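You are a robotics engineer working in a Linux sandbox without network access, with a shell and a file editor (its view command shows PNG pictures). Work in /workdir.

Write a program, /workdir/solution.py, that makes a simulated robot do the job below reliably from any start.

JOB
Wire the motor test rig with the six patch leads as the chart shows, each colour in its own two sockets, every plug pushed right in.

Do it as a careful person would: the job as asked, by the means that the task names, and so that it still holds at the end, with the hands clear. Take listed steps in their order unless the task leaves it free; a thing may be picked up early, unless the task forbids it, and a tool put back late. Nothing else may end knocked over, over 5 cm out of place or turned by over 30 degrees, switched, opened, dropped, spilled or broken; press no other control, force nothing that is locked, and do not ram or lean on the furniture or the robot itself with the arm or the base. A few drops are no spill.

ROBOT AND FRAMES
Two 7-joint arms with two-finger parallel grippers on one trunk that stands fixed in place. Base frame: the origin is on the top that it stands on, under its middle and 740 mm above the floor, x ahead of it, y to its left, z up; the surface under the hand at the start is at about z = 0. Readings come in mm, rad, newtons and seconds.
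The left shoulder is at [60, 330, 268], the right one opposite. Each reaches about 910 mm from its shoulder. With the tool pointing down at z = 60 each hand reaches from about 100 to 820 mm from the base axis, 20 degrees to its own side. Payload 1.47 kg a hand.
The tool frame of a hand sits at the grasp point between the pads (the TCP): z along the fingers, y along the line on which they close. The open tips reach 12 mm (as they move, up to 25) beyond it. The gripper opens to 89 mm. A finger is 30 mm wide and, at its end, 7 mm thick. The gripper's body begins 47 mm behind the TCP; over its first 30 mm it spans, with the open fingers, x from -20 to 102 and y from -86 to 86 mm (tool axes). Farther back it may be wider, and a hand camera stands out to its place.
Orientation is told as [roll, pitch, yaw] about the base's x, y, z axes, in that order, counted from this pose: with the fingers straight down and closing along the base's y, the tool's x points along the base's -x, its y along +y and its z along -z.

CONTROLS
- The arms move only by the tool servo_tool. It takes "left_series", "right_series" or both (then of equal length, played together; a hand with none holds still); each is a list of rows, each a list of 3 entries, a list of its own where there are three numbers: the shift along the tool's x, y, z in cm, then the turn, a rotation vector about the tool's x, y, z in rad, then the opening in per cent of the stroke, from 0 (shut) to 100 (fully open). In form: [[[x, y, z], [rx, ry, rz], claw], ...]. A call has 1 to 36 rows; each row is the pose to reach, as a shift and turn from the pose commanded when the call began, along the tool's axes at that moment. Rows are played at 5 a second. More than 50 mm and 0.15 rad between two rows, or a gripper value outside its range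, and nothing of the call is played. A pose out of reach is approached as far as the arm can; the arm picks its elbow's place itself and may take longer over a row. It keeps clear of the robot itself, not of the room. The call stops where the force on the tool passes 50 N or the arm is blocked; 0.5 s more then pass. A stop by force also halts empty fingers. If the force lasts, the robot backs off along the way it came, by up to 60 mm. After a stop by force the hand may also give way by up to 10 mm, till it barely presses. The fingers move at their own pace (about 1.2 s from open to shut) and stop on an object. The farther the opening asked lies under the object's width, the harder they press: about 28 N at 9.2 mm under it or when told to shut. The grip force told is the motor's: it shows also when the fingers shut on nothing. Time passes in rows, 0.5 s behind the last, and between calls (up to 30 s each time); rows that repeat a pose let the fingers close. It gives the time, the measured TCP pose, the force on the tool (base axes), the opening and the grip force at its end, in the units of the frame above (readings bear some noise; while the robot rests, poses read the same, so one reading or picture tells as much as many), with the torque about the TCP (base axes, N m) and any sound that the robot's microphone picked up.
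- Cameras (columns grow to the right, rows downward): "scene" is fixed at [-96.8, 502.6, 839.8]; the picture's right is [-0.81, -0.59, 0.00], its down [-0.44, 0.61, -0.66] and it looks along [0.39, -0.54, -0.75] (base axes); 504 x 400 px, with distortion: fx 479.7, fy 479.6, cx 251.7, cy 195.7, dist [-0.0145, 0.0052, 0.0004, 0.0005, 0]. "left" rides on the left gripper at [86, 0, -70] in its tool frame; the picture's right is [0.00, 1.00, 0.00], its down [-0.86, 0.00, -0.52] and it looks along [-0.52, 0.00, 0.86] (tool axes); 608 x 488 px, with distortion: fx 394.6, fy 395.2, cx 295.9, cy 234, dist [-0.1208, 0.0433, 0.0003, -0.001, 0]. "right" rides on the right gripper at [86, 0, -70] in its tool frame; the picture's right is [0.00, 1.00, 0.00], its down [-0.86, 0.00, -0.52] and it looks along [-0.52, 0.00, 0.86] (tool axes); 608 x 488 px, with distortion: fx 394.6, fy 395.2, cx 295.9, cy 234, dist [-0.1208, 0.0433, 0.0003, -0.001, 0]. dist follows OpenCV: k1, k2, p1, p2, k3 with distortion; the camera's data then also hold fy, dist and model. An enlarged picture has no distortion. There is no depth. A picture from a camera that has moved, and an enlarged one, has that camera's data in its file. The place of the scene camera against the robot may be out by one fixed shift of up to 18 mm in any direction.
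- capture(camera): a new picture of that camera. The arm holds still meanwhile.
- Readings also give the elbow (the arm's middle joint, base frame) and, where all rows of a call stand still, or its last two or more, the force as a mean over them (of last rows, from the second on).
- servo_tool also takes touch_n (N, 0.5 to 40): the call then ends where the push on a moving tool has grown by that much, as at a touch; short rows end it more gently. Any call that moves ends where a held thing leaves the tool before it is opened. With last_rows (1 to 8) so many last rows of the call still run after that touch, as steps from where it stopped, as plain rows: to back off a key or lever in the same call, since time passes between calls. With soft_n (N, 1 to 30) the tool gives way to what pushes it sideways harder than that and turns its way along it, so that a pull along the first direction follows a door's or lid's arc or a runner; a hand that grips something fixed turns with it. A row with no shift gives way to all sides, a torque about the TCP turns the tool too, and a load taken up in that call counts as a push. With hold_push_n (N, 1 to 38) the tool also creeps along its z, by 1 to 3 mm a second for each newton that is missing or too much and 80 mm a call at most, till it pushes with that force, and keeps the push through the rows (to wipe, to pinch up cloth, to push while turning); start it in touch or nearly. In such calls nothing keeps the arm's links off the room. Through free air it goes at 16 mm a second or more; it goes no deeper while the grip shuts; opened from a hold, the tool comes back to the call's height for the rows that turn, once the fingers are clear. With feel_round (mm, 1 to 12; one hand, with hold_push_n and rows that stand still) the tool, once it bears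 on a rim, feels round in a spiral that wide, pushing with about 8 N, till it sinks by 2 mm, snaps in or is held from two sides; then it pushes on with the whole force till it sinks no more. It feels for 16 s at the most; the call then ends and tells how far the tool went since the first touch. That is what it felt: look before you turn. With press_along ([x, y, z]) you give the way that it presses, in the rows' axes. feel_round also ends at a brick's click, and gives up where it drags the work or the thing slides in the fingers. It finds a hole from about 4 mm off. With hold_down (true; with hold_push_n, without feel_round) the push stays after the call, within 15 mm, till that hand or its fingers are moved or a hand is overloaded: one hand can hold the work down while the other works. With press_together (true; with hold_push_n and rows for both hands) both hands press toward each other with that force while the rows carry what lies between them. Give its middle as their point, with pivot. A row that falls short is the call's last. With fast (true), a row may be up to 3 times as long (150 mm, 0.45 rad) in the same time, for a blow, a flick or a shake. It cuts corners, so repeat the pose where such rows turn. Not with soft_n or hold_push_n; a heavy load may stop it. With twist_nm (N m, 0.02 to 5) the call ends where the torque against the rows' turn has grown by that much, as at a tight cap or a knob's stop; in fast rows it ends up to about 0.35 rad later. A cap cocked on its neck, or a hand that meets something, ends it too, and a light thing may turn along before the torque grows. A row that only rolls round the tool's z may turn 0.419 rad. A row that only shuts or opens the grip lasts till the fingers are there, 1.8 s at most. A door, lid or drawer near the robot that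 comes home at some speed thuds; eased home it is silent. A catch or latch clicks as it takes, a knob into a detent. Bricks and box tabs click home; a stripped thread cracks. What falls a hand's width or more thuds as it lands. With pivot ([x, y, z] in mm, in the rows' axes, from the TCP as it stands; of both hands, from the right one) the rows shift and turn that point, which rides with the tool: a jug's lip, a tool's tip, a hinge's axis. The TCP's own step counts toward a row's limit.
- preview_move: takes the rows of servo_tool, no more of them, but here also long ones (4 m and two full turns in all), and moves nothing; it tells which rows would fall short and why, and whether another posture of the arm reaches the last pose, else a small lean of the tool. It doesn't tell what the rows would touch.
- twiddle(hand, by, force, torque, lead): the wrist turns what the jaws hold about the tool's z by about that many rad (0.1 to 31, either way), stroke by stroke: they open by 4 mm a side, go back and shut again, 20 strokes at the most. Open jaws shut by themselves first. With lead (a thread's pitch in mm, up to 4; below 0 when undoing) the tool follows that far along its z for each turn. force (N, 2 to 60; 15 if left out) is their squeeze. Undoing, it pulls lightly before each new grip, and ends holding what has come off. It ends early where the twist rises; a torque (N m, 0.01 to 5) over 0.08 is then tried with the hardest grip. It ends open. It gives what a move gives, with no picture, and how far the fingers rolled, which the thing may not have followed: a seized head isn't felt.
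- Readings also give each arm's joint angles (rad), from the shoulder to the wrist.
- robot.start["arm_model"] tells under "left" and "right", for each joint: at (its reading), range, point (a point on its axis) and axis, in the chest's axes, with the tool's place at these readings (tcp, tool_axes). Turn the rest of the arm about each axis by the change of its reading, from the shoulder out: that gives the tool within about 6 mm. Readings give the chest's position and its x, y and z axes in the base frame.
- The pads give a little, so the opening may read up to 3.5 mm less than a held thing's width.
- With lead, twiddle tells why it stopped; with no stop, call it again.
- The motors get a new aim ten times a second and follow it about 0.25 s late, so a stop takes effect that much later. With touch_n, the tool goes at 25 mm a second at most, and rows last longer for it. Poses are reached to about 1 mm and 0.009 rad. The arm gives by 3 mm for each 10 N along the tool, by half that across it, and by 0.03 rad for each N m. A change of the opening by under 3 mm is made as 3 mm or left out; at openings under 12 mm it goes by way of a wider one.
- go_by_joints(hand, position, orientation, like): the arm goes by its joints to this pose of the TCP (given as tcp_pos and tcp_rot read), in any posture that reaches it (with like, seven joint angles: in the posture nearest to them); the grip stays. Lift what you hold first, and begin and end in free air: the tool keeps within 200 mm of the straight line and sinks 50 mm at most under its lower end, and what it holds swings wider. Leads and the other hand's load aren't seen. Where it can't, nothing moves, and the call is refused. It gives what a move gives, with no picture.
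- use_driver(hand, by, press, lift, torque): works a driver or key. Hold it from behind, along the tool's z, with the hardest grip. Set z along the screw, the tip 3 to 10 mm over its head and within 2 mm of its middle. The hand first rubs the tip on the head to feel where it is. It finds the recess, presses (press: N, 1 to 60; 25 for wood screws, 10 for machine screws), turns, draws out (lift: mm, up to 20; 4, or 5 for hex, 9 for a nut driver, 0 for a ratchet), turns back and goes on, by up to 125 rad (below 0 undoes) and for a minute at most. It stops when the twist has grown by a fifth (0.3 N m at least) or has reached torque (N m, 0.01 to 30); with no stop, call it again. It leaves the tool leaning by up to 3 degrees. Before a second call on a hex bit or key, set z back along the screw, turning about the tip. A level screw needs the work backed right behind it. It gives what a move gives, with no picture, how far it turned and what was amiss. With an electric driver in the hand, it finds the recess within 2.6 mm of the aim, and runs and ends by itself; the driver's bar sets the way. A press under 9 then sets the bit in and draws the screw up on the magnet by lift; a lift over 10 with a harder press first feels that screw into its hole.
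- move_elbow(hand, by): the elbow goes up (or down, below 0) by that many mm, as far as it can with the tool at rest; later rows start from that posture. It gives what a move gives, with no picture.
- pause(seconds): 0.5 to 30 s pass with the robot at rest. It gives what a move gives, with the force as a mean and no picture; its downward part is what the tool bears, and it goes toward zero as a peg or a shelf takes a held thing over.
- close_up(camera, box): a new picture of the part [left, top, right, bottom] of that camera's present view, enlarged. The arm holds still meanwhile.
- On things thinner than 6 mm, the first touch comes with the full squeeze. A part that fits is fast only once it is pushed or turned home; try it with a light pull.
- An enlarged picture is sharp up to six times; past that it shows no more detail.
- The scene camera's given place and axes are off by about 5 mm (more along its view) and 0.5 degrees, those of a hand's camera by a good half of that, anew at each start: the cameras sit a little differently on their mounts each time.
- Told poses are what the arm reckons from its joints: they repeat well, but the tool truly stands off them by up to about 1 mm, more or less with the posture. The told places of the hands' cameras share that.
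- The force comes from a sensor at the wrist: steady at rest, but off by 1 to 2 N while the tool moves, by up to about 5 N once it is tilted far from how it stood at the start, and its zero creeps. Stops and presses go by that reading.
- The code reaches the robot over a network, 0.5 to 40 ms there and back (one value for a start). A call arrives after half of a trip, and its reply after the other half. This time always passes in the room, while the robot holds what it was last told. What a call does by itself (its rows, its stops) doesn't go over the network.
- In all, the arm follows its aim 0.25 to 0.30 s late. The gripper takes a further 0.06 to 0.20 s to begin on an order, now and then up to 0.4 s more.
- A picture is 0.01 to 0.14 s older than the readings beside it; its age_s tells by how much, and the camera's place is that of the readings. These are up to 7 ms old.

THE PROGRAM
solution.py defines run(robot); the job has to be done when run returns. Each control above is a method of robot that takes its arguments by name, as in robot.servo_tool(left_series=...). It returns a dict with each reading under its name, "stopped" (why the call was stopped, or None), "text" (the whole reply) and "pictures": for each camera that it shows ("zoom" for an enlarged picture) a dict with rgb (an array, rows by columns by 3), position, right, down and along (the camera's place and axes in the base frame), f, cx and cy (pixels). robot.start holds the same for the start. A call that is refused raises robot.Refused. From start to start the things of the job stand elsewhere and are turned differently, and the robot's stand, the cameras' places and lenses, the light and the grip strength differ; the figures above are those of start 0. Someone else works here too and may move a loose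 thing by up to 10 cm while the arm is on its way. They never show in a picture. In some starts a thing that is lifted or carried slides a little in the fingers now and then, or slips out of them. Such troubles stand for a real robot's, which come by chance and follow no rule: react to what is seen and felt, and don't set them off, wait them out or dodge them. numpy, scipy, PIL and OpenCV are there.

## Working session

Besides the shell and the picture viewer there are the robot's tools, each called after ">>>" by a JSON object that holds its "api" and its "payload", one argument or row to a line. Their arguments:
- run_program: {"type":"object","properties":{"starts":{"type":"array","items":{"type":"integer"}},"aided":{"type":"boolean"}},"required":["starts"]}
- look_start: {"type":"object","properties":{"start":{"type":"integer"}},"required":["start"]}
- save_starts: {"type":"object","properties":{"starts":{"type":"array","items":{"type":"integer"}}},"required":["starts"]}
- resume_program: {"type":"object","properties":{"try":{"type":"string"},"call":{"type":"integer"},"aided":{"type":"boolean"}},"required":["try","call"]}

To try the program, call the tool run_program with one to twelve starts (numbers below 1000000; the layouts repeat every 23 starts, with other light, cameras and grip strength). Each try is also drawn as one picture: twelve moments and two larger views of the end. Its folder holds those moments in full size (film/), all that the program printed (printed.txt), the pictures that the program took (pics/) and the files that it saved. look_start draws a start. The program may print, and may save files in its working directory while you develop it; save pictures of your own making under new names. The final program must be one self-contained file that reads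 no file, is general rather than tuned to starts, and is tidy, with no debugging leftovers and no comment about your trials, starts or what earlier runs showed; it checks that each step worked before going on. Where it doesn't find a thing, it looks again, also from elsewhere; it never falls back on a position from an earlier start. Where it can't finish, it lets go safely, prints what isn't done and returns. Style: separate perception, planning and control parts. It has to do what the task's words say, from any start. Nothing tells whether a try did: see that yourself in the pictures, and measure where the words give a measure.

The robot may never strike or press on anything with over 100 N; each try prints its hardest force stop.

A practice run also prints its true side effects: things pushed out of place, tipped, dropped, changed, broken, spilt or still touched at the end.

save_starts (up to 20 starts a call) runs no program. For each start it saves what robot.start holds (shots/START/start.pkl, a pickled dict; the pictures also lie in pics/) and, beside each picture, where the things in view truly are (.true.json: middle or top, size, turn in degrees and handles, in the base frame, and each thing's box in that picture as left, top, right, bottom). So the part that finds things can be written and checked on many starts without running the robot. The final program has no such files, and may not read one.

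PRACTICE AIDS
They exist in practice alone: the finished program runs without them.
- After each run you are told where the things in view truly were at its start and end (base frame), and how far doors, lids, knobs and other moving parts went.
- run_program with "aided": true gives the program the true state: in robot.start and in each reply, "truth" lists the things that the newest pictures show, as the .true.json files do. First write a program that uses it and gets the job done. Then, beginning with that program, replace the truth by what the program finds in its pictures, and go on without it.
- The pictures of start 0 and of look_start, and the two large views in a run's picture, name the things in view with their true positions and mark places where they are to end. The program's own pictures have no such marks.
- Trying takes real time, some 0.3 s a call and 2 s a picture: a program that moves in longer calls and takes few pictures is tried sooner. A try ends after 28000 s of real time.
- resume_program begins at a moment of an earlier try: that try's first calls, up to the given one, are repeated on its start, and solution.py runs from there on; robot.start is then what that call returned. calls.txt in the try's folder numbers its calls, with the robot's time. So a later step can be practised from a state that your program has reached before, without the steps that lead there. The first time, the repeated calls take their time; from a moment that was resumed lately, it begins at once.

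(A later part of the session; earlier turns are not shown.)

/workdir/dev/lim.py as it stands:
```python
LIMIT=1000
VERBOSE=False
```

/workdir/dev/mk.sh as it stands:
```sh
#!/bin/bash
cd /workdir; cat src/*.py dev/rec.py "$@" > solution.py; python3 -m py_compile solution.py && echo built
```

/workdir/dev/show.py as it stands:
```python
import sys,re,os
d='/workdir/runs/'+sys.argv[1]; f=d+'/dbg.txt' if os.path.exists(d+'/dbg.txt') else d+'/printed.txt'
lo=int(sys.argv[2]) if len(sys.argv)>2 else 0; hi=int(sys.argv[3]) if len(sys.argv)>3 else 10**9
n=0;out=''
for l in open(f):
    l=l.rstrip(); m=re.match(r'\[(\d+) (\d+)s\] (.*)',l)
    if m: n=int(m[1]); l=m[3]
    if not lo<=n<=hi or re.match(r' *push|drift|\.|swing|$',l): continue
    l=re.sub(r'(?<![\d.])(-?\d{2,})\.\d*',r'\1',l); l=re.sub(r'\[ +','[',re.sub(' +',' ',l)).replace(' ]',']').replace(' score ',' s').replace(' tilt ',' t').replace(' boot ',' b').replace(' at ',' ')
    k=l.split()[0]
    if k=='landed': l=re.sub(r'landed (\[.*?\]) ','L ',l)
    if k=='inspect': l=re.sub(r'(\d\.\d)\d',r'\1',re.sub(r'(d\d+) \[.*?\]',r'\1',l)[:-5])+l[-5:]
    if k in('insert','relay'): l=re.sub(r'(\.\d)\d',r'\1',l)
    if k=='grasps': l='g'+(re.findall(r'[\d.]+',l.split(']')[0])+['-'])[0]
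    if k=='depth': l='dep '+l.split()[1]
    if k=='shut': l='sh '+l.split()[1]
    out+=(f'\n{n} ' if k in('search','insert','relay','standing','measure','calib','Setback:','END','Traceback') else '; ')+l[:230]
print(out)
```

```bash
cd /workdir; cat src/k_control.py src/l_cell.py src/m_lookout.py; dev/mk.sh dev/main.py dev/lim.py
```

```text
# ======================================================================
# Control: the robot's tools, with the latest readings
# ======================================================================

STROKE = 89.0
YIELDING = np.array([0.4, 0.4, 0.36])  # mm for each newton


class Setback(Exception):
    """A step didn't work; the job decides what to try next."""


class Arms:
    def __init__(self, robot):
        self.robot = robot
        self.kinematics = {hand: Kinematics(robot.start, hand) for hand in HANDS}
        self.calibrations = {hand: Calibration(self.kinematics[hand]) for hand in HANDS}
        self.told_poses, self.poses, self.joints, self.openings, self.forces = {}, {}, {}, {}, {}
        self._read(robot.start)
        self.claws = {hand: float(np.clip(100 * self.openings[hand] / STROKE, 0, 100)) for hand in HANDS}

    def _read(self, reply):
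        for hand in HANDS:
            if hand + "_tcp_pos" in reply:
                self.told_poses[hand] = np.r_[reply[hand + "_tcp_pos"], reply[hand + "_tcp_rot"]]
                self.joints[hand] = np.array(reply[hand + "_joint angles"], float)
                self.poses[hand] = self.calibrations[hand].pose(self.told_poses[hand], self.joints[hand])
                self.openings[hand] = reply[hand + "_opening"]
                self.forces[hand] = np.array(reply[hand + "_ft_force"], float)
        return reply

    def follow(self, hand, route, opening=None, **options):
        """Plays a route of closely spaced poses, and returns the last call's reply."""
        if opening is not None:
            self.claws[hand] = float(np.clip(100 * opening / STROKE, 0, 100))
        for first in range(0, len(route), 22):
            now, part = self.poses[hand], np.asarray(route[first:first + 22])
            frame = frames_of(now)
            shifts, turns = (part[:, :3] - now[:3]) @ frame / 10, turn_between(frame, frames_of(part))
            rows = [[shift.tolist(), spin.tolist(), self.claws[hand]] for shift, spin in zip(shifts, turns)]
            try:
                reply = self._read(self.robot.servo_tool(**{hand + "_series": rows}, **options))
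            except self.robot.Refused as refusal:
                raise Setback(f"the {hand} arm refused a move: {refusal}") from refusal
            if reply["stopped"]:
                break
        return reply

    def move(self, hand, goal, step=35.0, **options):
        """A straight move, in rows of `step` mm at most."""
        return self.follow(hand, straight_route(self.poses[hand], goal, step), **options)

    def reach(self, hand, route, tolerance=4.0, **options):
        """Plays a route through free air, and checks that the hand got to its end."""
        reply = self.follow(hand, route, **options)
        miss = np.linalg.norm(self.poses[hand][:3] - route[-1][:3])
        slant = np.linalg.norm(turn_between(frames_of(self.poses[hand]), frames_of(route[-1])))
        if miss > tolerance or slant > 0.05:
            raise Setback(f"the {hand} hand fell {miss:.0f} mm and {slant:.2f} rad short: {reply['stopped']}")

    def reach_through(self, hand, poses, step=30.0):
        """Goes through free air by way of the poses."""
        starts = [self.poses[hand], *poses]
        self.reach(hand, np.vstack([straight_route(a, b, step) for a, b in itertools.pairwise(starts)]))

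    def push(self, hand, force, unloaded):
        """One step toward a straight downward push. The hand gives way to side loads, which would wedge a pin."""
        excess = self.forces[hand] - unloaded - force * UP
        self.follow(hand, [shifted(self.poses[hand], np.clip(YIELDING * excess, -3.5, [3.5, 3.5, 10.0]))])

    def set_opening(self, hand, opening):
        return self.follow(hand, [self.poses[hand]], opening)

    def swing(self, hand, joints):
        """A straight move of the joints; a long or refused one is cut short. Returns its aim, or None."""
        start = self.joints[hand]
        longest = min(1.0, 1.7 / (np.abs(joints - start).max() + 1e-9))
        for share in (longest, longest / 2, longest / 4):
            aim = start + share * (joints - start)
            tcp, tool, _, _ = self.kinematics[hand].forward(aim[None])
            pose = pose_of(tcp[0], tool[0])
            try:
                reply = self._read(self.robot.go_by_joints(hand=hand, position=pose[:3].tolist(),
                                                           orientation=pose[3:].tolist(), like=aim.tolist()))
            except self.robot.Refused:
                continue
            if reply["stopped"]:
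                raise Setback(f"the {hand} arm was stopped: {reply['stopped']}")
            return aim
        return None

    def picture(self, camera, box=None):
        if box is None:
            return self.robot.capture(camera=camera)["pictures"][camera]
        return self.robot.close_up(camera=camera, box=[int(round(edge)) for edge in box])["pictures"]["zoom"]

    def view(self, hand):
        return self.calibrations[hand].view(self.picture(hand), self.joints[hand])

    def camera(self, hand):
        """The hand's camera as it stands now, without a new picture."""
        pose = self.told_poses[hand]
        right, down, along = (frames_of(pose) @ CAMERA_AXES).T
        place = dict(position=carried(pose, CAMERA_PLACE[None])[0], right=right, down=down, along=along)
        return self.calibrations[hand].view({**self.robot.start["pictures"][hand], **place}, self.joints[hand])

    def enlarged(self, hand, points, border):
        """An enlarged view of the points, with a border in mm round them."""
        points, camera = np.atleast_2d(points), self.camera(hand)
        uv = camera.project(points)
        pad = border * camera.px_per_mm(points.mean(0))
        low, high = uv.min(0) - pad, uv.max(0) + pad
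        half = np.clip(((high - low) / camera.size).max(), 1 / 6, 1.0) * camera.size / 2
        centre = np.clip((low + high) / 2, half, camera.size - half)
        return self.calibrations[hand].view(self.picture(hand, np.r_[centre - half, centre + half]), self.joints[hand])


# ======================================================================
# Control: getting about the workstation and looking at things
# ======================================================================

class Cell:
    """The two arms in their room."""

    def __init__(self, robot):
        self.arms = Arms(robot)
        self.rng = np.random.default_rng(0)
        self.parked = set()
        rig, lead = locate_rig([View(picture) for picture in robot.start["pictures"].values()])
        if lead < 1.2:
            rig, lead = locate_rig([View(self.arms.picture(camera)) for camera in ("scene",) + HANDS])
        if lead < 1.1:
            raise Setback("the rig is not to be seen")
        self.room = Room(rig, self.arms.kinematics, self.arms.joints)

    @property
    def rig(self):
        return self.room.rig

    def go(self, hand, goal):
        """Brings an arm through free air to a posture, or to one near it of the same pose. Tells whether it could."""
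        path = []
        for _ in range(12):
            if np.abs(self.arms.joints[hand] - goal).max() < 0.01:
                return True
            path = path or free_path(self.room, hand, goal, self.rng)
            if not path:
                return False
            self.parked.discard(hand)
            aim = self.arms.swing(hand, path[0])
            if aim is None:
                return False
            off = np.abs(self.arms.joints[hand] - aim).max()
            if np.allclose(aim, goal):
                return off < 0.3
            path = [] if off > 0.06 else path[int(np.allclose(aim, path[0])):]
        return False

    def go_to_best(self, hand, joints, costs):
        for k in np.argsort(costs)[:4]:
            if np.isfinite(costs[k]) and self.go(hand, joints[k]):
                return
        raise Setback(f"the {hand} arm has no way to get there")

    def park(self, hand):
        if hand not in self.parked:
            self.go_to_best(hand, *parking_choices(self.room, hand))
            self.parked.add(hand)

    def room_for(self, hand):
        return self.room if other_hand(hand) in self.parked else cleared_for(self.room, hand)

    def hands_for(self, point):
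        """Both hands, the handier for a place first."""
        return sorted(HANDS, key=lambda hand: np.linalg.norm((point - self.arms.kinematics[hand].shoulder)[:2])
                      + 150 * (hand in self.parked))

    def aim_camera(self, points, distance, **wishes):
        """Brings the camera of either hand to look at some points, and returns that hand."""
        choices = []
        for hand in self.hands_for(np.atleast_2d(points).mean(0)):
            joints, costs = look_choices(self.room_for(hand), hand, points, distance, **wishes)
            choices.append((costs.min(initial=np.inf) + 2.0 * len(choices), hand, joints, costs))
            if choices[0][0] < 5.0:
                break
        for _, hand, joints, costs in sorted(choices, key=lambda choice: choice[0]):
            try:
                self.park(other_hand(hand))
                self.go_to_best(hand, joints, costs)
                return hand
            except Setback:
                continue
        raise Setback("neither camera can be brought there")

    def sight_sockets_from_round_about(self, hand):
        """Looks at the sockets in widely different postures: (hand, joints, picture, sightings) for each look."""
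        self.park(other_hand(hand))
        sockets = self.rig.to_base(SOCKET_POINTS)
        sockets = sockets[np.argsort(np.abs(sockets[:, 1] - self.arms.kinematics[hand].shoulder[1]))]
        groups, looks = (sockets[:6], sockets[3:9], sockets[6:]), []
        for number in range(15):
            toward = unit(0.45 * level(2.4 * number) - UP)
            joints, costs = look_choices(self.room, hand, groups[number % 3], 260.0, toward)
            for _, earlier, _, _ in looks:
                costs += 5.0 * np.exp(-((joints - earlier) ** 2).sum(1) / 3.0)
            if len(looks) == 7 or costs.min(initial=np.inf) > 9.0:
                continue
            try:
                self.go_to_best(hand, joints, costs)
            except Setback:
                continue
            picture = self.arms.picture(hand)
            seen = sight_sockets(View(picture), self.rig)
            if len(seen) >= 5:
                looks.append((hand, self.arms.joints[hand], picture, seen))
        if len(looks) < 3:
            raise Setback(f"the {hand} camera doesn't find the sockets")
        return looks

    def calibrate(self):
        """Measures the rig's place and what the arms and their cameras are off by."""
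        looks = [look for hand in HANDS for look in self.sight_sockets_from_round_about(hand)]
        rig, self.arms.calibrations, misfit = calibrate(looks, self.rig, self.arms.kinematics)
        debug("calib", rig.place, round(misfit, 2), [len(s[3]) for s in looks])
        if misfit > 2.0:
            raise Setback("the sockets seen don't fit the rig")
        self.room = Room(rig, self.arms.kinematics, self.arms.joints)

    def read_wiring(self):
        """Finds the chart, and reads from it the two sockets of each colour."""
        guess, views = Chart(self.rig.to_base([180.0, 0.0, 0.0]), self.rig.place[2]), []
        points = guess.drawn(grid([-150, 0, 140], [-230, 0, 230]))
        for _ in range(4):
            views.append(self.arms.view(self.aim_camera(points, 480.0, toward=-guess.facing, unlike=views)))
            chart, share = locate_chart(views[-1], self.rig)
            wiring = read_chart(views[-1], chart) if share > 0.8 else None
            if wiring:
                self.room.chart = chart
                return wiring
        raise Setback("the chart can't be read")

# ======================================================================
# Control: looking for the plugs, and measuring them
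# ======================================================================

class Lookout:
    """Knows where the loose plugs were last seen, and which lead lay across which."""

    def __init__(self, cell):
        self.cell = cell
        spots = cell.rig.to_base(lifted(grid(np.arange(-320, 390, 40), np.arange(-500, 500, 40)), 0))
        spots = lifted(spots, cell.rig.height(spots))
        self.spots = spots[[cell.room.is_open_ground(spot + 400 * UP, spot + 5 * UP) for spot in spots]]
        racks = cell.rig.to_base(lifted(grid(np.linspace(-120, 120, 5), [-304, 304]), RACK_Z))
        self.hints = {colour: racks for colour in COLOURS}
        self.plugs = {colour: [] for colour in COLOURS}
        self.cables = {colour: np.zeros((0, 3)) for colour in COLOURS}
        self.crossings, self.phantoms = set(), []

    def urgency(self, seated, reach):
        """For each spot, how far it is from where a plug that is still missing should be; inf if none can be there."""
        distances = np.full(len(self.spots), np.inf)
        for colour, partners in seated.items():
            known = partners + [plug for plug in self.plugs[colour] if plug.score > SURE_SCORE]
            if len(known) < 2:
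                here = cKDTree(self.hints[colour][:, :2]).query(self.spots[:, :2])[0]
                if known:
                    here[np.linalg.norm((self.spots - known[0].origin)[:, :2], axis=1) > LEAD_LENGTH + 10] = np.inf
                distances = np.minimum(distances, here)
        return np.where(distances < reach, distances, np.inf)

    def candidates(self, view, colours):
        """The plugs that a view seems to show, but for those that a closer look has not borne out."""
        return [(colour, plug) for colour, plug in find_plugs(view, self.cell.room, colours)
                if plug.score > (0.48 if colour in GREYS else 0.35)
                and not any(c == colour and np.linalg.norm((place - plug.middle)[:2]) < 10 for c, place in self.phantoms)]

    def note(self, view, seated):
        """Adds what a view shows to what is known."""
        for colour, plug in self.candidates(view, list(seated)):
            if all(13 < np.linalg.norm((plug.middle - partner.middle)[:2]) < 235 for partner in seated[colour]):
                plugs = sorted(self.plugs[colour] + [plug], key=lambda p: -p.score)
                self.plugs[colour] = [p for i, p in enumerate(plugs)
                                      if all(np.linalg.norm((p.middle - q.middle)[:2]) > 13 for q in plugs[:i])][:3]
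        cables, crossings = loose_leads(view, self.cell.room, list(seated))
        self.cables.update({colour: np.vstack([self.cables[colour], points]) for colour, points in cables.items()})
        self.crossings |= crossings

    def search(self, seated, reach):
        """Looks for the loose plugs of some colours within `reach` of where they should be.

        `seated` lists for each of these colours its plug that is home, if any."""
        arms, unseen = self.cell.arms, np.ones(len(self.spots), bool)
        for colour in seated:
            self.forget(colour)
        while np.isfinite(urgency := np.where(unseen, self.urgency(seated, reach), np.inf)).any():
            first = urgency.argmin()
            group = (np.linalg.norm(self.spots - self.spots[first], axis=1) < 300) & (urgency < urgency[first] + 95)
            unseen[first] = False
            try:
                hand = self.cell.aim_camera(self.spots[group], 380.0)
            except Setback:
                continue
            pose, eye = arms.poses[hand][None], arms.camera(hand).position
            shown = in_picture(pose, self.spots)[0] & ~self.cell.room.robot_hides(hand, arms.joints[hand][None], eye[None], self.spots)[0]
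            unseen[first] = shown[first]
            unseen &= shown | (np.linalg.norm(self.spots - self.spots[first], axis=1) > 45)
            while np.isfinite(urgency := np.where(unseen & shown, self.urgency(seated, reach), np.inf)).any():
                first = urgency.argmin()
                near = (np.linalg.norm(self.spots - self.spots[first], axis=1) < 110) & (urgency < urgency[first] + 95)
                view = arms.enlarged(hand, self.spots[near].mean(0), 112.0)
                self.note(view, seated)
                unseen &= ~(shown & view.contains(view.project(self.spots), 50))
                unseen[first] = False
        for colour, partners in seated.items():
            plugs = self.plugs[colour]
            self.plugs[colour] = [p for p in plugs if np.linalg.norm(p.origin - plugs[0].origin) < 235][:2 - len(partners)]
            if plugs:
                self.hints[colour] = np.array([plug.middle for plug in self.plugs[colour]])
        debug("search", " | ".join(c + "".join(" (%d,%d,%d)%.2f" % (*self.cell.rig.to_local(p.origin), p.score) for p in self.plugs[c]) for c in seated), [a + ">" + b for a, b in self.crossings if a in seated])

    def forget(self, colour):
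        self.plugs[colour], self.cables[colour] = [], np.zeros((0, 3))
        self.crossings = {pair for pair in self.crossings if colour not in pair}

    def glance(self, hand, colour, place):
        """The plug that a hand's camera shows near a place from where it is; None if it shows none."""
        seen = self.candidates(self.cell.arms.enlarged(hand, place, 100.0), [colour])
        return max((plug for _, plug in seen), default=None, key=lambda p: p.score - np.linalg.norm(p.middle - place) / 600)

    def close_views(self, place, count):
        """Enlarged views of a place: one from above, the others from different sides."""
        views = []
        for _ in range(count):
            try:
                views.append(self.cell.arms.enlarged(self.cell.aim_camera(place, 210.0, unlike=views), place, 48.0))
            except Setback:
                if len(views) < 2:
                    raise
        return views

    def measure(self, colour, rough):
        """The exact pose of a plug that was seen, and the leads round it."""
        views = self.close_views(rough.middle, 3)
        salient, possible = zip(*(lead_maps(view, view.px_per_mm(rough.middle)) for view in views))
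        middle = triangulate(views, [maps[colour] for maps in salient], rough.middle)
        middles = np.vstack([middle, middle + 3 * np.eye(3), middle - 3 * np.eye(3), rough.middle])
        plug = fit_plug(views, [maps[colour] for maps in possible], middles, 10)
        debug("measure", colour, plug=plug, views=views, rig=self.cell.rig)
        if plug.score < 0.3:
            self.phantoms.append((colour, rough.middle))
        return settled(plug, self.cell.rig), Clutter(views, self.cell.rig, plug.middle, colour, plug)

    def measure_standing(self, colour, socket, count=3):
        """The exact pose of the plug in a socket, with a low score if there is none; and the leads round it."""
        middle = socket + 14 * UP
        views = self.close_views(middle, count)
        possible = [lead_maps(view, view.px_per_mm(middle))[1][colour] for view in views]
        plug = StandingPlugFitter(views, possible, middle).fit(socket)
        debug("standing", colour, plug=plug, views=views, rig=self.cell.rig)
        return plug, Clutter(views, self.cell.rig, middle, colour, plug)

    def others(self, plug):
        """The loose plugs but for one."""
        return [p for plugs in self.plugs.values() for p in plugs
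                if p.score > SURE_SCORE and np.linalg.norm((p.middle - plug.middle)[:2]) > 8]
built
```

>>> {"api": "run_program", "payload": {
  "starts": [0,12],
  "aided": true
}}

```text
start 0: the program ran to its end; ended at 1009 s after 677 calls; force stops 7, the hardest at 50 N; side effects: none; picture: runs/031_start0/film.png
truly, at the start (base frame, mm): red patch lead middle [272.0, 312.0, 24.0]; red banana plug middle [373.0, 315.0, 26.0], turned -178.0 degrees; black patch lead middle [406.0, 225.0, 17.0]; black banana plug middle [314.0, 255.0, 26.0], turned -5.0 degrees; black banana plug middle [472.0, 203.0, 6.0], turned -103.0 degrees; white patch lead middle [330.0, 285.0, 24.0]; white banana plug middle [230.0, 289.0, 24.0], turned 0.0 degrees; white banana plug middle [430.0, 289.0, 24.0], turned 180.0 degrees; yellow patch lead middle [330.0, -323.0, 24.0]; yellow banana plug middle [230.0, -319.0, 24.0], turned 0.0 degrees; yellow banana plug middle [430.0, -319.0, 24.0], turned 180.0 degrees; blue patch lead middle [356.0, -329.0, 26.0]; blue banana plug middle [304.0, -309.0, 26.0], turned 50.0 degrees; blue banana plug middle [351.0, -294.0, 26.0], turned -32.0 degrees; green patch lead middle [391.0, -347.0, 29.0]; green banana plug middle [293.0, -369.0, 27.0], turned 13.0 degrees
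truly, at the end (base frame, mm): red patch lead middle [416.0, 99.0, 50.0]; red banana plug middle [383.0, 39.0, 46.0], turned 28.0 degrees; red banana plug middle [356.0, 139.0, 46.0], turned 0.0 degrees; black patch lead middle [406.0, 225.0, 17.0]; black banana plug middle [314.0, 255.0, 26.0], turned -5.0 degrees; black banana plug middle [472.0, 203.0, 6.0], turned -103.0 degrees; white patch lead middle [330.0, 285.0, 24.0]; white banana plug middle [230.0, 289.0, 24.0], turned 0.0 degrees; white banana plug middle [430.0, 289.0, 24.0], turned 180.0 degrees; yellow patch lead middle [330.0, -324.0, 24.0]; yellow banana plug middle [230.0, -319.0, 24.0], turned -1.0 degrees; yellow banana plug middle [430.0, -319.0, 24.0], turned -179.0 degrees; blue patch lead middle [302.0, -131.0, 53.0]; blue banana plug middle [251.0, -165.0, 46.0], turned 104.0 degrees; blue banana plug middle [301.0, -70.0, 49.0], turned -45.0 degrees; green patch lead middle [291.0, -37.0, 44.0]
END 3 checked 0 sim 1009 real 1462 cpu 181

start 12: the program ran to its end; ended at 1029 s after 668 calls; force stops 0; side effects: none; picture: runs/031_start12/film.png
truly, at the start (base frame, mm): red patch lead middle [280.0, 79.0, 24.0]; red banana plug middle [180.0, 83.0, 24.0], turned 0.0 degrees; red banana plug middle [380.0, 83.0, 24.0], turned 180.0 degrees; black patch lead middle [345.0, 11.0, 22.0]; black banana plug middle [264.0, 13.0, 26.0], turned 93.0 degrees; black banana plug middle [428.0, -37.0, 19.0], turned 112.0 degrees; white patch lead middle [413.0, 44.0, 19.0]; white banana plug middle [314.0, 58.0, 26.0], turned -12.0 degrees; white banana plug middle [486.0, 58.0, 6.0], turned -34.0 degrees; yellow patch lead middle [265.0, -649.0, 18.0]; yellow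 banana plug middle [211.0, -688.0, 6.0], turned -110.0 degrees; yellow banana plug middle [305.0, -586.0, 26.0], turned 9.0 degrees; blue patch lead middle [278.0, -557.0, 24.0]; blue banana plug middle [251.0, -557.0, 25.0], turned 120.0 degrees; blue banana plug middle [304.0, -542.0, 26.0], turned 8.0 degrees; green patch lead middle [182.0, -617.0, 23.0]
truly, at the end (base frame, mm): red patch lead middle [353.0, -135.0, 48.0]; red banana plug middle [306.0, -111.0, 46.0], turned 3.0 degrees; red banana plug middle [332.0, -210.0, 46.0], turned 59.0 degrees; black patch lead middle [346.0, 11.0, 23.0]; black banana plug middle [265.0, 13.0, 26.0], turned 91.0 degrees; black banana plug middle [430.0, -31.0, 12.0], turned 126.0 degrees; white patch lead middle [413.0, 44.0, 19.0]; white banana plug middle [314.0, 58.0, 26.0], turned -13.0 degrees; white banana plug middle [486.0, 58.0, 6.0], turned -34.0 degrees; yellow patch lead middle [265.0, -649.0, 18.0]; yellow banana plug middle [211.0, -688.0, 6.0], turned -110.0 degrees; yellow banana plug middle [304.0, -586.0, 26.0], turned 11.0 degrees; blue patch lead middle [269.0, -347.0, 36.0]; blue banana plug middle [249.0, -321.0, 46.0], turned -78.0 degrees; blue banana plug middle [234.0, -353.0, 22.0], turned -98.0 degrees; green patch lead middle [182.0, -617.0, 23.0]
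END 3 checked 0 sim 1029 real 1473 cpu 196
```

```bash
cd /workdir; python3 dev/show.py 031_start0; echo; python3 dev/show.py 031_start12
```

```text
47 calib [329 -15 -0.] 0.23 [10, 10, 5, 7, 11, 8, 10, 9, 10, 12, 12, 9, 6, 12]
63 search red (-155,313,6)0.82 (47,326,25)0.75 | black (-19,265,26)0.76 (136,224,8)0.67 | white (-104,304,22)0.81 (106,304,22)0.80 | yellow (-105,-306,23)0.69 (105,-306,28)0.67 | blue (-24,-300,25)0.79 (14,-282,25)0.77 | green (-39,-
70 measure red d001 [47 325 27] t75 b-0 s0.80; g1.08; plan 4.0
70 insert red IN left 4.0 [377 298 52 0. -0.5 1.6] [0. 0.7 -0.2] [-50 162 42]; sh 12; L d003 [7.8 224 5.4] t78 b-65 s0.67; L d004 [-101 139 47] t78 b68 s0.75; L d005 [-37 183 47] t78 b67 s0.79; inspect 1.6 [-1.1 0.4] d006 t2 b-0 s0.69; dep 6.6; stood 9.9; press 5.8 -0.2; SEATED red IN 1
124 search red (0,227,5)0.74 []
130 measure red d007 [-1.9 226 6.8] t82 b49 s0.70; g-; plan -
136 standing red d008 [49 52 51] t0 b-0 s0.72; g0.; plan 0.6
136 insert red +12 V left 0.6 [380 41 73 0. 0. 1.4] [0. 0. 0.] [72 -6. 42]; sh 11; L d010 [193 57 4.3] t60 b28 s0.53; L d011 [55 -45 48] t103 b31 s0.65; inspect 1.3 [0.7 -0.4] d012 t1 b-1 s0.68; dep 0.9; feel 10 [-0.3 0.24] [1.1 -0.7 0.8]; stood 10; press 5.3 -0.0; SEATED red +12 V 1
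180 search red (55,15,47)0.79 []
186 measure red d013 [54 15 47] t91 b3 s0.74; g1.58; plan 1.9
186 insert red IN left 1.9 [397 -3.0 70 0. -0.6 2.9] [-0. 0.9 1.8] None; sh 12; inspect 2.0 [-0.0 -0.5] d015 t0 b0 s0.65; dep 4.6; stood 4.0
210 Setback: the pin didn't go into the socket
222 standing red d016 [49 51 61] t3 b2 s0.30
224 search red (51,48,44)0.72 []
230 measure red d017 [50 49 63] t7 b0 s0.76; g0.28; plan -0.2
230 insert red IN left -0.2 [368 35 89 -0.1 0.2 2.7] [0. 0.3 3.1] None; sh 12; inspect 1.0 [-0.7 2.3] d019 t0 b0 s0.71; dep 1.9; feel 11 [0.07 -0.12] [-0.4 0.1 0.6]; stood 11; press 5.6 -0.0; SEATED red IN 2
271 search yellow (104,-304,28)0.64 (-103,-303,23)0.61 | blue (-25,-299,25)0.77 (15,-281,26)0.73 | green (147,-322,5)0.78 (-39,-358,26)0.72 ['green>blue', 'blue>yellow']
278 measure green d020 [147 -322 6.1] t83 b26 s0.74; g1.13; plan 3.7
278 insert green MINUS right 3.7 [488 -328 29 0. -0.4 -2.4] [-0. 0.9 -1.5] [-58 6. 42]; sh 12; L d022 [-93 -66 50] t157 b20 s0.66; L d023 [-53 28 50] t162 b15 s0.66
293 Setback: the right arm has no room to go on
303 search yellow (-105,-306,23)0.69 (104,-305,27)0.64 | blue (14,-282,25)0.77 (-24,-300,25)0.77 ['blue>yellow']
309 measure blue d024 [15 -281 26] t89 b1 s0.73; g4.56; plan 6.5
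315 measure blue d025 [-24 -299 26] t84 b-1 s0.77; g2.41; plan 4.3
315 insert blue PLUS right 4.3 [314 -323 51 -0. -0.6 2.4] [-0. 0.7 2.0] [-58 6. 42]; sh 12; L d027 [-52 22 50] t160 b-7 s0.41; inspect 1.0 [-0.1 1.2] d028 t1 b0 s0.60; dep 6.2; stood 9.5; press 5.9 0.0; SEATED blue PLUS 3
361 search blue (-11,-91,16)0.69 []
367 measure blue d029 [-11 -90 21] t85 b47 s0.59; g-; plan -
373 standing blue d030 [-77 -154 50] t1 b1 s0.73; g0.04; plan 1.9
373 insert blue PLUS right 1.9 [255 -166 75 -0.0 0.3 0.5] [0. 0.3 1.8] [-58 6. 42]; sh 11; L d031 [-25 43 46] t55 b45 s0.69; L d032 [-68 -0.7 48] t92 b-43 s0.68; inspect 2.1 [0.3 -0.8] d033 t1 b-1 s0.72; dep 2.0; feel 11 [1.23 0.3] [0.2 -0.1 0.3]; stood 11; press 5.3 0.0; SEATED blue PLUS 3
416 search blue (-65,-27,47)0.77 []
422 measure blue d034 [-65 -27 48] t89 b23 s0.70; g3.75; plan 5.6
422 insert blue OUT A left 5.6 [260 -55 72 0.1 -0.5 1.0] [-0. 0.9 0.5] None; sh 12; inspect 0.7 [0.5 1.1] d036 t0 b-0 s0.65; dep 5.7; stood 9.1; press 6.3 1.3
466 Setback: the blue plug is not home in OUT A
475 standing blue d037 [-32 -51 54] t0 b0 s0.77; press 3.4 2.5
495 Setback: the blue plug is not home in OUT A
504 standing blue d038 [-31 -52 53] t2 b-1 s0.79; g0.01; plan 0.3
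504 insert blue OUT A left 0.3 [294 -64 77 -0.0 -0.0 2.2] [-0. 0. 2.3] None; sh 11; inspect 2.8 [0.3 0.1] d040 t0 b0 s0.65; dep 7.5; stood 10; press 6.0 2.3
547 Setback: the blue plug is not home in OUT A
556 standing blue d041 [-31 -52 52] t1 b-1 s0.77; press 2.2 1.3
574 Setback: the blue plug is not home in OUT A
583 standing blue d042 [-31 -52 53] t2 b-2 s0.78; g0.03; plan 0.3
583 insert blue OUT A left 0.3 [292 -65 79 -0.0 -0.0 2.6] [0. 0. 2.6] None; sh 12
589 Setback: the left hand fell 26 mm and 0.01 rad short: stopped in row 5 (left hand): the held thing left the tool; the commanded pose is now the measured one
597 search blue (-31,-53,44)0.76 []
603 measure blue d044 [-32 -53 59] t2 b0 s0.75; g0.06; plan 0.3
603 insert blue OUT A left 0.3 [292 -62 85 -0.0 -0. 2.1] [0. 0. 2.0] None; sh 12; inspect 2.3 [0.1 -1.4] d046 t0 b-0 s0.62; dep 6.1; stood 8.8; press 6.3 2.2
645 Setback: the blue plug is not home in OUT A
654 standing blue d047 [-31 -52 52] t2 b-2 s0.77; press 2.3 1.5
673 Setback: the blue plug is not home in OUT A
673 END 3 checked 0 sim 1009 real 1462 cpu 181


43 calib [280 -265 -0.] 0.32 [10, 10, 6, 6, 10, 8, 6, 9, 9, 7, 7, 10, 7, 9]
56 search red (-105,349,23)0.71 (106,348,22)0.69 | black (159,221,3)0.69 (-10,275,25)0.66 | white (29,319,25)0.71 (199,321,5)0.71 | yellow (-71,-417,5)0.71 (22,-327,25)0.70 | blue (21,-282,26)0.81 (-21,-293,25)0.73 | green (6,-387,5)
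63 measure red d001 [103 348 29] t0 b0 s0.77; g0.01; plan 1.4
63 insert red IN right 1.4 [375 82 52 0. 0.3 3.1] [-0. 0.3 1.0] [-0. 162 42]; sh 11; L d003 [40 235 7.8] t128 b-34 s0.61; L d004 [-24 106 48] t90 b53 s0.69; L d005 [4.4 169 47] t86 b56 s0.68; REFUSED go_by_joints it found no way there; nothing moved; inspect 3.9 [2.3 0.0] d006 t2 b-2 s0.59; dep 1.2; feel 11 [-0.57 -0.35] [1.1 0.2 1.]; stood 11; press 5.1 0.0; SEATED red IN 1
115 search red (-13,226,4)0.73 []
121 measure red d007 [-13 222 24] t68 b45 s0.78; g2.08; plan 3.0
121 insert red +12 V right 3.0 [279 -31 46 -0.1 -0.4 -2.2] [0. 0.7 -1.3] None; sh 0.0
128 Setback: the fingers shut to 0.0 mm
135 search red (1,219,6)0.76 []
141 measure red d009 [2.3 219 11] t82 b66 s0.77; g-; plan -
147 standing red d010 [49 52 51] t1 b0 s0.76; g0.06; plan 1.4
147 insert red +12 V right 1.4 [324 -218 77 0.0 0.0 -2.3] [0. -0. -3.6] [62 -6. 42]; sh 12; L d012 [11 102 17] t122 b-57 s0.69; L d013 [66 11 49] t120 b-43 s0.37; inspect 2.0 [0.7 -1.4] d014 t1 b1 s0.65; dep 1.2; feel 11 [-0.21 0.41] [-0.1 -0.1 0.6]; stood 11; press 5.3 0.2; SEATED red +12 V 1
192 search red (144,83,4)0.78 []
200 measure red d015 [144 84 8.2] t74 b-2 s0.80; g-; plan -
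206 standing red d016 [21 153 49] t2 b1 s0.75; g0.04; plan 1.6
206 insert red +12 V right 1.6 [294 -111 75 -0.0 0.0 3.1] [0. -0. 2.8] [-58 14 42]; sh 12; L d018 [-0.9 39 15] t73 b35 s0.77; inspect 2.0 [-0.4 -1.6] d019 t0 b-0 s0.67; dep 3.6; feel 10 [-0.28 1.01] [0.2 0.1 0.7]; stood 10; press 5.4 0.3; SEATED red +12 V 1
249 search red (5,38,17)0.56 []
255 measure red d020 [4.2 38 31] t86 b75 s0.51; g-; plan -
261 standing red d021 [21 153 49] t1 b1 s0.75; g0.05; plan 1.6
261 insert red IN right 1.6 [297 -109 76 -0.0 0.0 2.6] [-0. -0. 3.6] [70 172 42]; sh 11; L d023 [-45 64 50] t164 b4 s0.48; L d024 [64 160 47] t77 b57 s0.51; inspect 1.9 [-1.3 -1.0] d025 t4 b-4 s0.67; dep 6.9; stood 10; press 6.1 0.3; SEATED red IN 1
314 search red (152,187,5)0.73 []
320 measure red d026 [152 187 5.6] t89 b70 s0.69; g2.54; plan 4.6
320 insert red +12 V right 4.6 [441 -84 30 -0.1 -0.4 2.8] [0. 1.0 5.5] None; sh 0.0
328 Setback: the fingers shut to 0.0 mm
335 search red (166,210,6)0.74 []
341 measure red d028 [166 209 6.] t89 b21 s0.74; g8.37; plan -
347 standing red d029 [49 51 50] t1 b0 s0.76; g0.02; plan 1.6
347 insert red IN right 1.6 [333 -211 74 -0.0 0.3 0.5] [-0. 0.3 1.0] [-50 162 42]; sh 11; L d030 [-9.4 189 48] t90 b66 s0.68; L d031 [-76 168 47] t84 b80 s0.64; inspect 3.0 [-0.9 -2.4] d032 t2 b-2 s0.44; dep 5.7; stood 8.7; press 6.2 0.3; SEATED red IN 1
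393 search red (-76,173,48)0.77 []
399 measure red d033 [-76 173 47] t90 b-1 s0.73; g1.29; plan 1.0
399 insert red +12 V right 1.0 [210 -73 67 -0. -0.9 -1.9] [-0. 0.6 -1.5] None; sh 12; inspect 2.1 [0.5 0.5] d035 t1 b-0 s0.73; dep 7.0; stood 10; press 6.2 0.3; SEATED red +12 V 2
445 search yellow (22,-328,26)0.75 (-71,-417,6)0.74 | blue (21,-283,25)0.79 (-21,-293,26)0.75 | green (11,-383,4)0.81 (-193,-327,6)0.63 []
451 measure blue d036 [21 -282 25] t91 b1 s0.76; g1.88; plan 6.2
457 measure blue d037 [-21 -293 26] t90 b-9 s0.77; g2.06; plan 5.2
457 insert blue OUT A right 5.2 [269 -551 48 -0. -0.6 -2.6] [0. 0.9 -5.2] [68 8. 42]; sh 11; L d039 [51 14 45] t44 b-7 s0.74; inspect 3.2 [1.9 0.7] d040 t0 b-0 s0.62; dep -0.1; feel 10 [0.58 -0.21] [-0.3 -0.7 1.]; stood 10; press 6.2 0.2; SEATED blue OUT A 3
500 search blue (34,-1,48)0.74 []
506 measure blue d041 [33 -2.3 48] t90 b-12 s0.69; g1.57; plan -
512 standing blue d042 [-32 -52 50] t1 b1 s0.75; g0.02; plan 3.2
512 insert blue OUT A right 3.2 [250 -320 74 0.0 0.3 -0.7] [-0. 0.3 -0.5] [68 8. 42]; sh 11; L d043 [58 -7.5 45] t45 b6 s0.75; inspect 1.7 [0.7 -1.3] d044 t1 b-1 s0.63; dep 1.7; feel 11 [0.4 0.54] [-0.3 0.3 0.3]; stood 11; press 5.3 -0.1; SEATED blue OUT A 3
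552 search blue (39,-3,48)0.74 []
558 measure blue d045 [39 -3.3 47] t90 b-13 s0.72; g1.46; plan -
564 standing blue d046 [-32 -52 50] t1 b0 s0.72; g0.03; plan 3.8
564 insert blue OUT A right 3.8 [261 -321 72 0.0 0.7 -0.2] [0. 0.7 -1.0] [78 -12 42]; sh 12; L d047 [58 -39 50] t153 b-0 s0.59; inspect 1.6 [0.0 -1.8] d048 t1 b-0 s0.58; dep 6.8; stood 10; press 5.8 -0.3; SEATED blue OUT A 3
607 search blue (42,-25,48)0.76 []
613 measure blue d049 [42 -24 48] t90 b-11 s0.76; g1.46; plan -
619 standing blue d050 [-32 -51 50] t2 b-1 s0.70; g0.03; plan 3.5
619 insert blue OUT A right 3.5 [255 -310 74 0.0 0.5 0.8] [0. 0.6 0.7] [-32 -172 42]; sh 12; L d051 [-2.3 -133 46] t52 b-7 s0.76; L d052 [-29 -166 46] t52 b-2 s0.73; inspect 3.5 [1.5 -1.3] d053 t1 b0 s0.63; dep 5.8; stood 9.4; press 6.1 -0.1; SEATED blue OUT A 3
667 END 3 checked 0 sim 1029 real 1473 cpu 196
```

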